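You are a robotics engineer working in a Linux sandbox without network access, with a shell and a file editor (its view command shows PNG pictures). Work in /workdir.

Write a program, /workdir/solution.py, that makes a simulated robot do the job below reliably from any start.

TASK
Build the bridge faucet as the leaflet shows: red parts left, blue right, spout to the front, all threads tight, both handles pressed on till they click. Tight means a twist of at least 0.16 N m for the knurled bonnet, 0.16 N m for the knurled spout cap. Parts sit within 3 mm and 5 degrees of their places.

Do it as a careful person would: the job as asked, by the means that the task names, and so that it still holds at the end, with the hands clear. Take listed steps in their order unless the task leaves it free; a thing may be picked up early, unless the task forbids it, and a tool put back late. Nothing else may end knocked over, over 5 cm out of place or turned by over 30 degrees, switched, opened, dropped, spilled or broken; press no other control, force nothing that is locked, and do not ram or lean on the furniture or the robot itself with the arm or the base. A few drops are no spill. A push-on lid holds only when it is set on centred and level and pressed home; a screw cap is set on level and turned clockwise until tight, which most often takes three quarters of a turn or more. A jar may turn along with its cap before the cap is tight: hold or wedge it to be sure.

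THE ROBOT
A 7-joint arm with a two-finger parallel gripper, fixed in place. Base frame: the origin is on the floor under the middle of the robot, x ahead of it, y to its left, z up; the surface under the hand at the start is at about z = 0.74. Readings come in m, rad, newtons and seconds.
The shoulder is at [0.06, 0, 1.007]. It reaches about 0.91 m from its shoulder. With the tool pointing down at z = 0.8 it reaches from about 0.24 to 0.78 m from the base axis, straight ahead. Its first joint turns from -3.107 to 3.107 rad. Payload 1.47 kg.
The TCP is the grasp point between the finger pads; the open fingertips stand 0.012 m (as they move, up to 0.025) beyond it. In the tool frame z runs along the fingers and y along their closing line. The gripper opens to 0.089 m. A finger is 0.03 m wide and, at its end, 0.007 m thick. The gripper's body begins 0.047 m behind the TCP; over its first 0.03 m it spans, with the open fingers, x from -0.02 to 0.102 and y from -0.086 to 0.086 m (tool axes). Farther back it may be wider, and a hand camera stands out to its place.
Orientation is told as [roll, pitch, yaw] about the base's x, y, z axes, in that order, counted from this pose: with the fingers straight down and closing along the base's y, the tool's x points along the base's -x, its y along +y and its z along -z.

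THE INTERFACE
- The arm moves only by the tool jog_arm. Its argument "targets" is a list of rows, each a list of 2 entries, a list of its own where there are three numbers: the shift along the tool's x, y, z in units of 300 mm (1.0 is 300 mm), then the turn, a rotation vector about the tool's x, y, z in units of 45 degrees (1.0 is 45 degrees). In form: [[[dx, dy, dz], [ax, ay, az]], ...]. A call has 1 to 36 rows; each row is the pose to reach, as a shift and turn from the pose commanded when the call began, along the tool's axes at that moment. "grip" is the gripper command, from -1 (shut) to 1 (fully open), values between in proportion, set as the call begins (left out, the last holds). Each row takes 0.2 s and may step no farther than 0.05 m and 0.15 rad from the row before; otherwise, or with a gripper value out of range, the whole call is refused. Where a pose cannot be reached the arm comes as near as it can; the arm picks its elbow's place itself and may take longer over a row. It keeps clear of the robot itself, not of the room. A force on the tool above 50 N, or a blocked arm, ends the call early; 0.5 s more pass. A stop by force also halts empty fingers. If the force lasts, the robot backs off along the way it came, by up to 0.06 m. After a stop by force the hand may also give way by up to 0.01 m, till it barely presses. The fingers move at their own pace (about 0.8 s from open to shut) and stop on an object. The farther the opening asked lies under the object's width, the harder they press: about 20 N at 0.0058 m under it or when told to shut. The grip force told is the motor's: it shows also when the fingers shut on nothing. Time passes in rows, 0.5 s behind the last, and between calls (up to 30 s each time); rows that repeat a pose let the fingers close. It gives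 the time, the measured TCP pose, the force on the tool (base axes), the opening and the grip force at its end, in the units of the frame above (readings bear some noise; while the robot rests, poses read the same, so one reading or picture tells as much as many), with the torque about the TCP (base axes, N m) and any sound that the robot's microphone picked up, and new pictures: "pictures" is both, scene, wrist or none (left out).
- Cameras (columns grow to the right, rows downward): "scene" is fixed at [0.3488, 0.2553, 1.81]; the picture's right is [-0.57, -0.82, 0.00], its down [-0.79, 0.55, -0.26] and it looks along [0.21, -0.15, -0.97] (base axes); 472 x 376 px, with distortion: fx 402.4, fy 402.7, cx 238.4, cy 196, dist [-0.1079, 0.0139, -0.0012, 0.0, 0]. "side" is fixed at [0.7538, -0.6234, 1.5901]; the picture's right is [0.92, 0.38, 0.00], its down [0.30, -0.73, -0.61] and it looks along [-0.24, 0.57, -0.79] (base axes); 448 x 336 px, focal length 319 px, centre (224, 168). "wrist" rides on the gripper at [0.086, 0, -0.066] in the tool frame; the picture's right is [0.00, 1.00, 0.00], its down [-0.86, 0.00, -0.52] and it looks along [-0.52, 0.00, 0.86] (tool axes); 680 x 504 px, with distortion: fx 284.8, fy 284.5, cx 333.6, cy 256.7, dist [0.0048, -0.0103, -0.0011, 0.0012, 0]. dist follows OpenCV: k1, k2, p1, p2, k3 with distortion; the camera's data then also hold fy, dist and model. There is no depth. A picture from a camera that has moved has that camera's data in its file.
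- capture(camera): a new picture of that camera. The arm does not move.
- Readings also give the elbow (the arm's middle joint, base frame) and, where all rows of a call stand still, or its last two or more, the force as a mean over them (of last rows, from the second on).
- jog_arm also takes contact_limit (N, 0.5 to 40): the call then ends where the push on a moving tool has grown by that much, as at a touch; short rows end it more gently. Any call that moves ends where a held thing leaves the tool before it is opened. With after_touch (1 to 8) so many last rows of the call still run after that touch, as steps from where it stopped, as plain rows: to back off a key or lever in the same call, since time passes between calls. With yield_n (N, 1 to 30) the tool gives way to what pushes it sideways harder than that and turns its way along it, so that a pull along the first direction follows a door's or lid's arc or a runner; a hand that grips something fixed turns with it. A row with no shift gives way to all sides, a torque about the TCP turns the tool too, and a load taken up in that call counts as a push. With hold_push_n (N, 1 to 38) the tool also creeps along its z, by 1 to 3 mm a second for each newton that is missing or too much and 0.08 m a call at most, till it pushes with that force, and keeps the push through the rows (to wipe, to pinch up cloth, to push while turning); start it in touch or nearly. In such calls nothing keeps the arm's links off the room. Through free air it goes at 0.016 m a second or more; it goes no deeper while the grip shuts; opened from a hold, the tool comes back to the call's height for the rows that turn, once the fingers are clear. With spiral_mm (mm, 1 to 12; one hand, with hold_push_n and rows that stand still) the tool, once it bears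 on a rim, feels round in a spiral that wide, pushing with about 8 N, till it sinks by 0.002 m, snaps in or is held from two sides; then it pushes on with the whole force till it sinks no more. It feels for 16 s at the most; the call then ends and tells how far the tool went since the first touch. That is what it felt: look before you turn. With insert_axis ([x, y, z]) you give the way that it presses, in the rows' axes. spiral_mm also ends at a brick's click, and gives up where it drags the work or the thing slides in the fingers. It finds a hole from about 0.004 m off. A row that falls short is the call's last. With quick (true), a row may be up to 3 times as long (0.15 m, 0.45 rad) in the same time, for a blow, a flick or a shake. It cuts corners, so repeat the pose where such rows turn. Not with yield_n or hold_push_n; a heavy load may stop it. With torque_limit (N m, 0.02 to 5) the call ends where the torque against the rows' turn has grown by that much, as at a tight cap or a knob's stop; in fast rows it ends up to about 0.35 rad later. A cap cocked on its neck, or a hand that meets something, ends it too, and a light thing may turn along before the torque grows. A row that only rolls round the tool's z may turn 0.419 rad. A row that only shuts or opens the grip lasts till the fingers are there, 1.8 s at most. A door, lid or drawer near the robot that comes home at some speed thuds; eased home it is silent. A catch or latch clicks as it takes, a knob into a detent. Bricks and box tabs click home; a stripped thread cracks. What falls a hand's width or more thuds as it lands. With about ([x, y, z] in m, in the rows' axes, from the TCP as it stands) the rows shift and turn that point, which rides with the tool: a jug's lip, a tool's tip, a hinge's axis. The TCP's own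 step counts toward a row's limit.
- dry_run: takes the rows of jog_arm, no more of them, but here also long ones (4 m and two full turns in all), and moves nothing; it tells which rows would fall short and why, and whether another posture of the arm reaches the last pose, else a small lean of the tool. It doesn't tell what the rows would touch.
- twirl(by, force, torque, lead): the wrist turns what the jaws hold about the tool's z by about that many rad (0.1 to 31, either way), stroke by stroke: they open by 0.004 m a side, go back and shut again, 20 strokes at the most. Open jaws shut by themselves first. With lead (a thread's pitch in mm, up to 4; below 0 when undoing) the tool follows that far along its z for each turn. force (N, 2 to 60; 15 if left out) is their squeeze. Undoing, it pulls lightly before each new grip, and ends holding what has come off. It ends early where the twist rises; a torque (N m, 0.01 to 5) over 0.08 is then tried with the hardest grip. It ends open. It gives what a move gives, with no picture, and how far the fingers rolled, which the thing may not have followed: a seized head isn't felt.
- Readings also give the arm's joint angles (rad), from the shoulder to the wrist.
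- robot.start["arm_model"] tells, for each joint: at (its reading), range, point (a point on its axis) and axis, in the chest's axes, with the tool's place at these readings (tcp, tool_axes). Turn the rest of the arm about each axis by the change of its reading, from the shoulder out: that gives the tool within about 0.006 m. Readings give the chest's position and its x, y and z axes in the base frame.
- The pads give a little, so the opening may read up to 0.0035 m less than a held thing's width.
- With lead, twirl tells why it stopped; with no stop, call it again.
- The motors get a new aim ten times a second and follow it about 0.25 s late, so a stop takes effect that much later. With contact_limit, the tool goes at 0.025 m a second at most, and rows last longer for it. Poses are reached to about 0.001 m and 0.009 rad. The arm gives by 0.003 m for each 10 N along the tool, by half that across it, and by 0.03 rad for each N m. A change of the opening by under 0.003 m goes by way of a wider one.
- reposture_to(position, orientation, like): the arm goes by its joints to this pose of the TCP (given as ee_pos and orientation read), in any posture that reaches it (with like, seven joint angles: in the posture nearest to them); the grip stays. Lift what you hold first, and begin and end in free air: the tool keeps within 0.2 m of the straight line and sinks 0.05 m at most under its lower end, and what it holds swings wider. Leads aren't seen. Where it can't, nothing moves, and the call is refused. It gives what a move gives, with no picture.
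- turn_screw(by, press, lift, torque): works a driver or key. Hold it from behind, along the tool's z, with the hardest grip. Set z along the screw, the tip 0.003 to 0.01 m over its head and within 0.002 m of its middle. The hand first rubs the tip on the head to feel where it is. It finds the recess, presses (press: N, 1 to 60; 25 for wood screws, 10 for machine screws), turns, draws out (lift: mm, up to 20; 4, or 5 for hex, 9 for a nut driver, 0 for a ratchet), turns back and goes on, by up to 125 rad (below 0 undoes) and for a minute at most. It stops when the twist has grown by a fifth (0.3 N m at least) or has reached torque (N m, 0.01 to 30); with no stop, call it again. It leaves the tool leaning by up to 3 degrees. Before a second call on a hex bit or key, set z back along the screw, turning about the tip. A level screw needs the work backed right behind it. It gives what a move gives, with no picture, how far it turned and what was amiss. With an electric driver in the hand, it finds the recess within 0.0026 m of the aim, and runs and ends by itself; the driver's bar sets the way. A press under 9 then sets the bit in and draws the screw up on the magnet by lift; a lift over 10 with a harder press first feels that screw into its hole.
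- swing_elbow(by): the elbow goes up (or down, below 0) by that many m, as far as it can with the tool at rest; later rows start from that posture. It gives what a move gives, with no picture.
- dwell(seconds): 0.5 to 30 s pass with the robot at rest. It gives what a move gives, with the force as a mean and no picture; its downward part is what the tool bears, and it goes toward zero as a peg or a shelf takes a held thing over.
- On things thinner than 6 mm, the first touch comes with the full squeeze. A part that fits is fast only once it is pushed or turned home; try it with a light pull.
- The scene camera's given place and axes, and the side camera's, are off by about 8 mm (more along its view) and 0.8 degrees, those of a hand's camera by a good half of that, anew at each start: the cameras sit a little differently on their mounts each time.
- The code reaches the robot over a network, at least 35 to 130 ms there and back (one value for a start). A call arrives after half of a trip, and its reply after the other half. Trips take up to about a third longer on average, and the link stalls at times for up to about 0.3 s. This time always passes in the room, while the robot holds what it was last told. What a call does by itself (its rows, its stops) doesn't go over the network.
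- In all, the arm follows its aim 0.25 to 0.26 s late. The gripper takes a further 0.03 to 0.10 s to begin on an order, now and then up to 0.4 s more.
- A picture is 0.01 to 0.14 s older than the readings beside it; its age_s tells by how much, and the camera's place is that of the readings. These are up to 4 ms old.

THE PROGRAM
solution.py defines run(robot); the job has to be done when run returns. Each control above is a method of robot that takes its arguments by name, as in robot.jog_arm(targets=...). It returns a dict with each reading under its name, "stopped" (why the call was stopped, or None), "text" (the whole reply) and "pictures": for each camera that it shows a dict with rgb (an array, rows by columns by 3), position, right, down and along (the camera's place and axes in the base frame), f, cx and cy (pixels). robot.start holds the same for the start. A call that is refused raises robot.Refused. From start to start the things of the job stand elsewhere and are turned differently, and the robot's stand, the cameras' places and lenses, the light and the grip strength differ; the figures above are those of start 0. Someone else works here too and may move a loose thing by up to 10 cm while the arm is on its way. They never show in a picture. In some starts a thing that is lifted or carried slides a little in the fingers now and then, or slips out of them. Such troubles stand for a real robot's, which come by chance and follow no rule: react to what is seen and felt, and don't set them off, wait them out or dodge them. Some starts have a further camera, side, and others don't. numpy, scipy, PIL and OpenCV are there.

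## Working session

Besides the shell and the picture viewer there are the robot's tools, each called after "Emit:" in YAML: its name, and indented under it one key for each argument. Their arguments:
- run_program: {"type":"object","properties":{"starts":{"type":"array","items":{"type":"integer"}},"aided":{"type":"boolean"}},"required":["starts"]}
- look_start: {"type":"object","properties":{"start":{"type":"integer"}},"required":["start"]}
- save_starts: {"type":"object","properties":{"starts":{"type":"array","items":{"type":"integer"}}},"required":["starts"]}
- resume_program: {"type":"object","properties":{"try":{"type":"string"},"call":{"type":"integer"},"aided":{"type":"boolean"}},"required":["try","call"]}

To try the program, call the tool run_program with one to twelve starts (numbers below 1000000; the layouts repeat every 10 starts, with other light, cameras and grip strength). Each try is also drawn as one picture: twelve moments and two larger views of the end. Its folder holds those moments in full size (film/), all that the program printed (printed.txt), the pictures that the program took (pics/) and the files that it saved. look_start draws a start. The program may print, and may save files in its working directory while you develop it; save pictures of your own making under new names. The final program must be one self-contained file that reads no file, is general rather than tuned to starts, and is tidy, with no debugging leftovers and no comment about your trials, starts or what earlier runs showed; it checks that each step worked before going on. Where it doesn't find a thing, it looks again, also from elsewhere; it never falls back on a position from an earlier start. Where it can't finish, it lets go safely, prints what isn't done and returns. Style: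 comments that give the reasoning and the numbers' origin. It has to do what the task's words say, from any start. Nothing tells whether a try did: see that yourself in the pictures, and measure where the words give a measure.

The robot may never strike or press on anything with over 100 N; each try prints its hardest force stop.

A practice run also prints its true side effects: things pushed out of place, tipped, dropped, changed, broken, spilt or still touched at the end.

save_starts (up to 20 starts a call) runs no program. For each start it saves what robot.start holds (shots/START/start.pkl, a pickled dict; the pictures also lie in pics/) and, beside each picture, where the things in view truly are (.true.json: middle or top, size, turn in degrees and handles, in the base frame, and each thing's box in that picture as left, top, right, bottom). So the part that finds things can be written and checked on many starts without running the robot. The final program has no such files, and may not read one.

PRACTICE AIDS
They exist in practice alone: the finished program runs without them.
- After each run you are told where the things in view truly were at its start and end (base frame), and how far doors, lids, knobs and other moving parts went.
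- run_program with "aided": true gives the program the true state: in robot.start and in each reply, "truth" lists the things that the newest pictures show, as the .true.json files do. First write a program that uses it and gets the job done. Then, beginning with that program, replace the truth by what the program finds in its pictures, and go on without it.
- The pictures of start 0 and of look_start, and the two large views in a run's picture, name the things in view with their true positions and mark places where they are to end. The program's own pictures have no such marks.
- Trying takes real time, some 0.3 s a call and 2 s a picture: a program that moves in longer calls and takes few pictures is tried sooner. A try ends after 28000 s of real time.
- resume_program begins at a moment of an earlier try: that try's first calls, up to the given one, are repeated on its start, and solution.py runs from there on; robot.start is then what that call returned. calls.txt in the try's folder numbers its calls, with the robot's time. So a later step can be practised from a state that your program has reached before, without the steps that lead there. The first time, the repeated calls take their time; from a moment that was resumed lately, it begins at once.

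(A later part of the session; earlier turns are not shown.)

Emit:
run_program:
  starts: [60,61,62,63,64,65,66,68]
  aided: true

```text
start 60: the program ran to its end; ended at 2062 s after 1178 calls; force stops 0; side effects: faucet cold bonnet was dropped, not set down; faucet cap was dropped, not set down; faucet spout was dropped, not set down; picture: runs/027_start60/film.png
truly, at the start (base frame, m): faucet body on its granite slab middle [0.67, 0.083, 0.829], turned 126.0 degrees; red cartridge middle [0.728, -0.282, 0.791], turned -109.0 degrees; blue cartridge middle [0.722, 0.308, 0.791], turned -99.0 degrees; porcelain collar middle [0.524, 0.306, 0.761], turned -34.0 degrees; swan neck spout middle [0.536, -0.272, 0.815], turned -19.0 degrees; knurled bonnet middle [0.478, 0.11, 0.757], turned 77.0 degrees; hot handle middle [0.667, 0.366, 0.769], turned 70.0 degrees; knurled bonnet middle [0.493, -0.116, 0.757], turned -78.0 degrees; cold handle middle [0.636, -0.386, 0.769], turned -114.0 degrees; knurled spout cap middle [0.423, 0.422, 0.752], turned 73.0 degrees; collar board middle [0.623, 0.386, 0.753], turned -99.0 degrees
truly, at the end (base frame, m): faucet body on its granite slab middle [0.67, 0.083, 0.829], turned 126.0 degrees; red cartridge middle [0.711, -0.011, 0.874], turned 141.0 degrees; blue cartridge middle [0.594, 0.151, 0.874], turned -112.0 degrees; porcelain collar middle [0.653, 0.069, 0.859], turned -6.0 degrees; swan neck spout middle [0.706, 0.109, 0.928], turned 126.0 degrees; knurled bonnet middle [0.711, -0.011, 0.864], turned 53.0 degrees; hot handle middle [0.711, -0.011, 0.908], turned 36.0 degrees; knurled bonnet middle [0.594, 0.151, 0.864], turned 11.0 degrees; cold handle middle [0.594, 0.151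, 0.908], turned -54.0 degrees; knurled spout cap middle [0.652, 0.07, 0.925], turned -82.0 degrees
red cartridge: it slipped in the fingers or out of them
right bonnet: it slipped in the fingers or out of them
collar: it slipped in the fingers or out of them
spout: it slipped in the fingers or out of them
spout cap: it slipped in the fingers or out of them
red handle: it slipped in the fingers or out of them
The faucet is built.

start 61: the program ran to its end; ended at 2028 s after 1057 calls; force stops 0; side effects: faucet cap was dropped, not set down; faucet hot handle was dropped, not set down; faucet spout was dropped, not set down; picture: runs/027_start61/film.png
truly, at the start (base frame, m): faucet body on its granite slab middle [0.483, -0.075, 0.829], turned -3.0 degrees; red cartridge middle [0.707, -0.281, 0.791], turned -99.0 degrees; blue cartridge middle [0.725, 0.229, 0.791], turned -87.0 degrees; porcelain collar middle [0.636, 0.291, 0.761], turned -26.0 degrees; swan neck spout middle [0.516, -0.303, 0.815], turned -9.0 degrees; knurled bonnet middle [0.546, 0.422, 0.763], turned 129.0 degrees; hot handle middle [0.662, 0.17, 0.769], turned -100.0 degrees; knurled bonnet middle [0.657, -0.289, 0.771], turned -78.0 degrees; cold handle middle [0.61, -0.382, 0.769], turned -99.0 degrees; knurled spout cap middle [0.516, 0.124, 0.758], turned -88.0 degrees; spout board middle [0.589, -0.323, 0.764], turned -99.0 degrees
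truly, at the end (base frame, m): faucet body on its granite slab middle [0.484, -0.075, 0.829], turned -3.0 degrees; red cartridge middle [0.385, -0.048, 0.874], turned -79.0 degrees; blue cartridge middle [0.585, -0.058, 0.874], turned -109.0 degrees; porcelain collar middle [0.485, -0.053, 0.859], turned -39.0 degrees; swan neck spout middle [0.481, -0.12, 0.928], turned -3.0 degrees; knurled bonnet middle [0.585, -0.059, 0.864], turned 71.0 degrees; hot handle middle [0.385, -0.048, 0.908], turned 176.0 degrees; knurled bonnet middle [0.385, -0.048, 0.864], turned -59.0 degrees; cold handle middle [0.585, -0.059, 0.908], turned 177.0 degrees; knurled spout cap middle [0.485, -0.053, 0.925], turned -65.0 degrees
spout: it slipped in the fingers or out of them
spout: it slipped in the fingers or out of them
spout: it slipped in the fingers or out of them
spout cap: it slipped in the fingers or out of them
red handle: it slipped in the fingers or out of them
blue handle: it slipped in the fingers or out of them
The faucet is built.

start 62: the program ran to its end; ended at 2269 s after 1349 calls; force stops 0; side effects: faucet cap was dropped, not set down; faucet spout was dropped, not set down; faucet cold bonnet was dropped, not set down; picture: runs/027_start62/film.png
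truly, at the start (base frame, m): faucet body on its granite slab middle [0.493, -0.136, 0.829], turned 154.0 degrees; red cartridge middle [0.679, -0.377, 0.791], turned -101.0 degrees; blue cartridge middle [0.702, 0.176, 0.791], turned -101.0 degrees; porcelain collar middle [0.692, -0.062, 0.747], turned -66.0 degrees; swan neck spout middle [0.487, -0.393, 0.815], turned -11.0 degrees; knurled bonnet middle [0.567, 0.182, 0.771], turned -68.0 degrees; hot handle middle [0.767, 0.031, 0.755], turned -134.0 degrees; knurled bonnet middle [0.787, -0.162, 0.757], turned -178.0 degrees; cold handle middle [0.594, -0.467, 0.769], turned -18.0 degrees; knurled spout cap middle [0.645, 0.056, 0.758], turned 134.0 degrees; collar board middle [0.606, 0.257, 0.753], turned -101.0 degrees
truly, at the end (base frame, m): faucet body on its granite slab middle [0.493, -0.136, 0.829], turned 153.0 degrees; red cartridge middle [0.573, -0.2, 0.874], turned -68.0 degrees; blue cartridge middle [0.393, -0.111, 0.874], turned -71.0 degrees; porcelain collar middle [0.483, -0.156, 0.859], turned -85.0 degrees; swan neck spout middle [0.513, -0.095, 0.928], turned 154.0 degrees; knurled bonnet middle [0.573, -0.2, 0.864], turned -88.0 degrees; hot handle middle [0.573, -0.2, 0.908], turned 64.0 degrees; knurled bonnet middle [0.394, -0.111, 0.864], turned 149.0 degrees; cold handle middle [0.394, -0.111, 0.908], turned -26.0 degrees; knurled spout cap middle [0.483, -0.155, 0.925], turned -47.0 degrees
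red cartridge: it slipped in the fingers or out of them
blue cartridge: it slipped in the fingers or out of them
blue cartridge: it keeps catching on the way to its seat
blue cartridge: it keeps catching on the way to its seat
right bonnet: it slipped in the fingers or out of them
spout: it slipped in the fingers or out of them
spout cap: it slipped in the fingers or out of them
The faucet is built.

start 63: the program ran to its end; ended at 1958 s after 1084 calls; force stops 0; side effects: none; picture: runs/027_start63/film.png
truly, at the start (base frame, m): faucet body on its granite slab middle [0.613, 0.001, 0.829], turned -84.0 degrees; red cartridge middle [0.74, -0.296, 0.791], turned -105.0 degrees; blue cartridge middle [0.673, 0.28, 0.791], turned -97.0 degrees; porcelain collar middle [0.465, 0.045, 0.747], turned 38.0 degrees; swan neck spout middle [0.548, -0.299, 0.815], turned -15.0 degrees; knurled bonnet middle [0.512, 0.455, 0.771], turned 159.0 degrees; hot handle middle [0.66, 0.414, 0.769], turned 2.0 degrees; knurled bonnet middle [0.485, -0.31, 0.771], turned -150.0 degrees; cold handle middle [0.658, -0.362, 0.769], turned 126.0 degrees; knurled spout cap middle [0.739, 0.168, 0.758], turned -54.0 degrees; spout board middle [0.619, -0.325, 0.764], turned -105.0 degrees
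truly, at the end (base frame, m): faucet body on its granite slab middle [0.612, 0.001, 0.829], turned -84.0 degrees; red cartridge middle [0.623, 0.103, 0.874], turned -74.0 degrees; blue cartridge middle [0.645, -0.096, 0.874], turned -128.0 degrees; porcelain collar middle [0.634, 0.004, 0.859], turned 41.0 degrees; swan neck spout middle [0.567, -0.003, 0.928], turned -84.0 degrees; knurled bonnet middle [0.645, -0.096, 0.864], turned 121.0 degrees; hot handle middle [0.623, 0.103, 0.908], turned -174.0 degrees; knurled bonnet middle [0.623, 0.103, 0.864], turned 53.0 degrees; cold handle middle [0.645, -0.096, 0.908], turned -174.0 degrees; knurled spout cap middle [0.634, 0.004, 0.925], turned -5.0 degrees
blue cartridge: it slipped in the fingers or out of them
blue cartridge: reposture_to was refused: it found no way there; nothing moved
right bonnet: it slipped in the fingers or out of them
spout: it slipped in the fingers or out of them
spout cap: it slipped in the fingers or out of them
spout cap: it is no longer there
red handle: it slipped in the fingers or out of them
blue handle: it slipped in the fingers or out of them
The faucet is built.

start 64: the program ran to its end; ended at 1969 s after 1099 calls; force stops 0; side effects: none; picture: runs/027_start64/film.png
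truly, at the start (base frame, m): faucet body on its granite slab middle [0.632, -0.165, 0.829], turned -88.0 degrees; red cartridge middle [0.744, -0.42, 0.791], turned -96.0 degrees; blue cartridge middle [0.73, 0.065, 0.791], turned -90.0 degrees; porcelain collar middle [0.473, -0.049, 0.747], turned 153.0 degrees; swan neck spout middle [0.555, -0.454, 0.815], turned -6.0 degrees; knurled bonnet middle [0.522, -0.212, 0.757], turned 103.0 degrees; hot handle middle [0.754, 0.157, 0.769], turned 102.0 degrees; knurled bonnet middle [0.737, -0.221, 0.757], turned 58.0 degrees; cold handle middle [0.637, -0.521, 0.769], turned 175.0 degrees; knurled spout cap middle [0.643, 0.266, 0.758], turned 87.0 degrees; collar board middle [0.62, 0.125, 0.753], turned -90.0 degrees
truly, at the end (base frame, m): faucet body on its granite slab middle [0.632, -0.165, 0.829], turned -88.0 degrees; red cartridge middle [0.651, -0.065, 0.874], turned 121.0 degrees; blue cartridge middle [0.657, -0.264, 0.874], turned -43.0 degrees; porcelain collar middle [0.654, -0.164, 0.859], turned 145.0 degrees; swan neck spout middle [0.587, -0.167, 0.928], turned -88.0 degrees; knurled bonnet middle [0.657, -0.264, 0.864], turned 157.0 degrees; hot handle middle [0.651, -0.064, 0.908], turned 92.0 degrees; knurled bonnet middle [0.651, -0.064, 0.864], turned 11.0 degrees; cold handle middle [0.657, -0.264, 0.908], turned -178.0 degrees; knurled spout cap middle [0.654, -0.164, 0.925], turned 167.0 degrees
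red cartridge: it slipped in the fingers or out of them
blue cartridge: it slipped in the fingers or out of them
right bonnet: it slipped in the fingers or out of them
spout: it slipped in the fingers or out of them
spout: no way to grip it
spout cap: it slipped in the fingers or out of them
The faucet is built.

start 65: the program ran to its end; ended at 2242 s after 1407 calls; force stops 0; side effects: none; picture: runs/027_start65/film.png
truly, at the start (base frame, m): faucet body on its granite slab middle [0.64, -0.085, 0.829], turned -177.0 degrees; red cartridge middle [0.705, -0.246, 0.791], turned -94.0 degrees; blue cartridge middle [0.707, 0.301, 0.791], turned -97.0 degrees; porcelain collar middle [0.534, 0.066, 0.747], turned -16.0 degrees; swan neck spout middle [0.517, -0.287, 0.815], turned -4.0 degrees; knurled bonnet middle [0.72, 0.159, 0.759], turned 165.0 degrees; hot handle middle [0.649, 0.099, 0.755], turned -158.0 degrees; knurled bonnet middle [0.573, -0.206, 0.771], turned 79.0 degrees; cold handle middle [0.618, -0.356, 0.769], turned -94.0 degrees; knurled spout cap middle [0.736, 0.11, 0.758], turned -53.0 degrees; spout board middle [0.592, -0.299, 0.764], turned -94.0 degrees
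truly, at the end (base frame, m): faucet body on its granite slab middle [0.64, -0.085, 0.829], turned -177.0 degrees; red cartridge middle [0.741, -0.101, 0.874], turned 153.0 degrees; blue cartridge middle [0.541, -0.113, 0.874], turned -133.0 degrees; porcelain collar middle [0.64, -0.107, 0.859], turned -35.0 degrees; swan neck spout middle [0.637, -0.04, 0.928], turned -176.0 degrees; knurled bonnet middle [0.741, -0.101, 0.864], turned 50.0 degrees; hot handle middle [0.741, -0.101, 0.908], turned -86.0 degrees; knurled bonnet middle [0.541, -0.113, 0.864], turned 98.0 degrees; cold handle middle [0.541, -0.113, 0.908], turned -87.0 degrees; knurled spout cap middle [0.641, -0.107, 0.925], turned -116.0 degrees
red cartridge: it slipped in the fingers or out of them
red cartridge: it keeps catching on the way to its seat
red cartridge: it keeps catching on the way to its seat
red cartridge: it is no longer there
spout cap: it slipped in the fingers or out of them
spout cap: it slipped in the fingers or out of them
The faucet is built.

start 66: the program ran to its end; ended at 1990 s after 1134 calls; force stops 0; side effects: none; picture: runs/027_start66/film.png
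truly, at the start (base frame, m): faucet body on its granite slab middle [0.48, -0.012, 0.829], turned -105.0 degrees; red cartridge middle [0.739, -0.254, 0.791], turned -87.0 degrees; blue cartridge middle [0.712, 0.265, 0.791], turned -94.0 degrees; porcelain collar middle [0.698, 0.186, 0.747], turned 26.0 degrees; swan neck spout middle [0.557, -0.317, 0.815], turned 3.0 degrees; knurled bonnet middle [0.545, 0.438, 0.771], turned -129.0 degrees; hot handle middle [0.71, 0.387, 0.769], turned -66.0 degrees; knurled bonnet middle [0.67, -0.047, 0.757], turned -152.0 degrees; cold handle middle [0.657, -0.359, 0.769], turned 79.0 degrees; knurled spout cap middle [0.497, 0.247, 0.772], turned -118.0 degrees; collar board middle [0.606, 0.332, 0.753], turned -94.0 degrees
truly, at the end (base frame, m): faucet body on its granite slab middle [0.48, -0.012, 0.829], turned -105.0 degrees; red cartridge middle [0.526, 0.079, 0.874], turned -150.0 degrees; blue cartridge middle [0.476, -0.114, 0.874], turned -126.0 degrees; porcelain collar middle [0.501, -0.018, 0.859], turned -5.0 degrees; swan neck spout middle [0.437, -0.001, 0.928], turned -105.0 degrees; knurled bonnet middle [0.527, 0.079, 0.864], turned -148.0 degrees; hot handle middle [0.527, 0.079, 0.908], turned -105.0 degrees; knurled bonnet middle [0.476, -0.114, 0.864], turned 156.0 degrees; cold handle middle [0.476, -0.114, 0.908], turned -104.0 degrees; knurled spout cap middle [0.501, -0.018, 0.925], turned -136.0 degrees
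red cartridge: it slipped in the fingers or out of them
right bonnet: it slipped in the fingers or out of them
collar: it keeps catching on the way to its seat
spout: it slipped in the fingers or out of them
blue handle: it is no longer there
blue handle: it slipped in the fingers or out of them
The faucet is built.

start 68: the program ran to its end; ended at 1525 s after 809 calls; force stops 0; side effects: none; picture: runs/027_start68/film.png
truly, at the start (base frame, m): faucet body on its granite slab middle [0.482, 0.045, 0.829], turned -8.0 degrees; red cartridge middle [0.681, -0.263, 0.791], turned -89.0 degrees; blue cartridge middle [0.717, 0.267, 0.791], turned -86.0 degrees; porcelain collar middle [0.817, 0.311, 0.747], turned -52.0 degrees; swan neck spout middle [0.497, -0.32, 0.815], turned 1.0 degrees; knurled bonnet middle [0.457, 0.313, 0.771], turned 34.0 degrees; hot handle middle [0.709, 0.331, 0.769], turned -133.0 degrees; knurled bonnet middle [0.538, -0.081, 0.757], turned -96.0 degrees; cold handle middle [0.604, -0.38, 0.769], turned -89.0 degrees; knurled spout cap middle [0.496, 0.474, 0.752], turned 74.0 degrees
truly, at the end (base frame, m): faucet body on its granite slab middle [0.481, 0.046, 0.829], turned -8.0 degrees; red cartridge middle [0.385, 0.081, 0.874], turned -68.0 degrees; blue cartridge middle [0.583, 0.054, 0.874], turned -56.0 degrees; porcelain collar middle [0.484, 0.068, 0.859], turned -22.0 degrees; swan neck spout middle [0.499, -0.26, 0.796], turned -88.0 degrees; knurled bonnet middle [0.584, 0.053, 0.864], turned -121.0 degrees; hot handle middle [0.709, 0.331, 0.769], turned -133.0 degrees; knurled bonnet middle [0.385, 0.081, 0.864], turned -68.0 degrees; cold handle middle [0.604, -0.38, 0.769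], turned -89.0 degrees; knurled spout cap middle [0.496, 0.474, 0.752], turned 74.0 degrees
blue cartridge: it slipped in the fingers or out of them
right bonnet: it slipped in the fingers or out of them
right bonnet: it slipped in the fingers or out of them
spout: it slipped in the fingers or out of them
spout: it is not to be seen
spout: it is not to be seen
spout: it is not to be seen
spout: it is not to be seen
spout: it is not to be seen
spout: it is not to be seen
spout: it is not to be seen
Not done: spout, spout cap, red handle, blue handle, last look at the spout.
```

```bash
cd /workdir && ls && wc -l src/*.py
```

```text
__pycache__
al.sh
build.sh
cl.sh
dev
lg.sh
mk.sh
pics
pk.sh
runs
shots
sm.sh
solution.py
src
start0
tmp
tr.sh
w.sh
  276 src/1_geometry.py
  334 src/2_vision.py
  217 src/3_scene.py
  181 src/4_arm.py
  259 src/5_planner.py
  513 src/6_task.py
 1780 total
```

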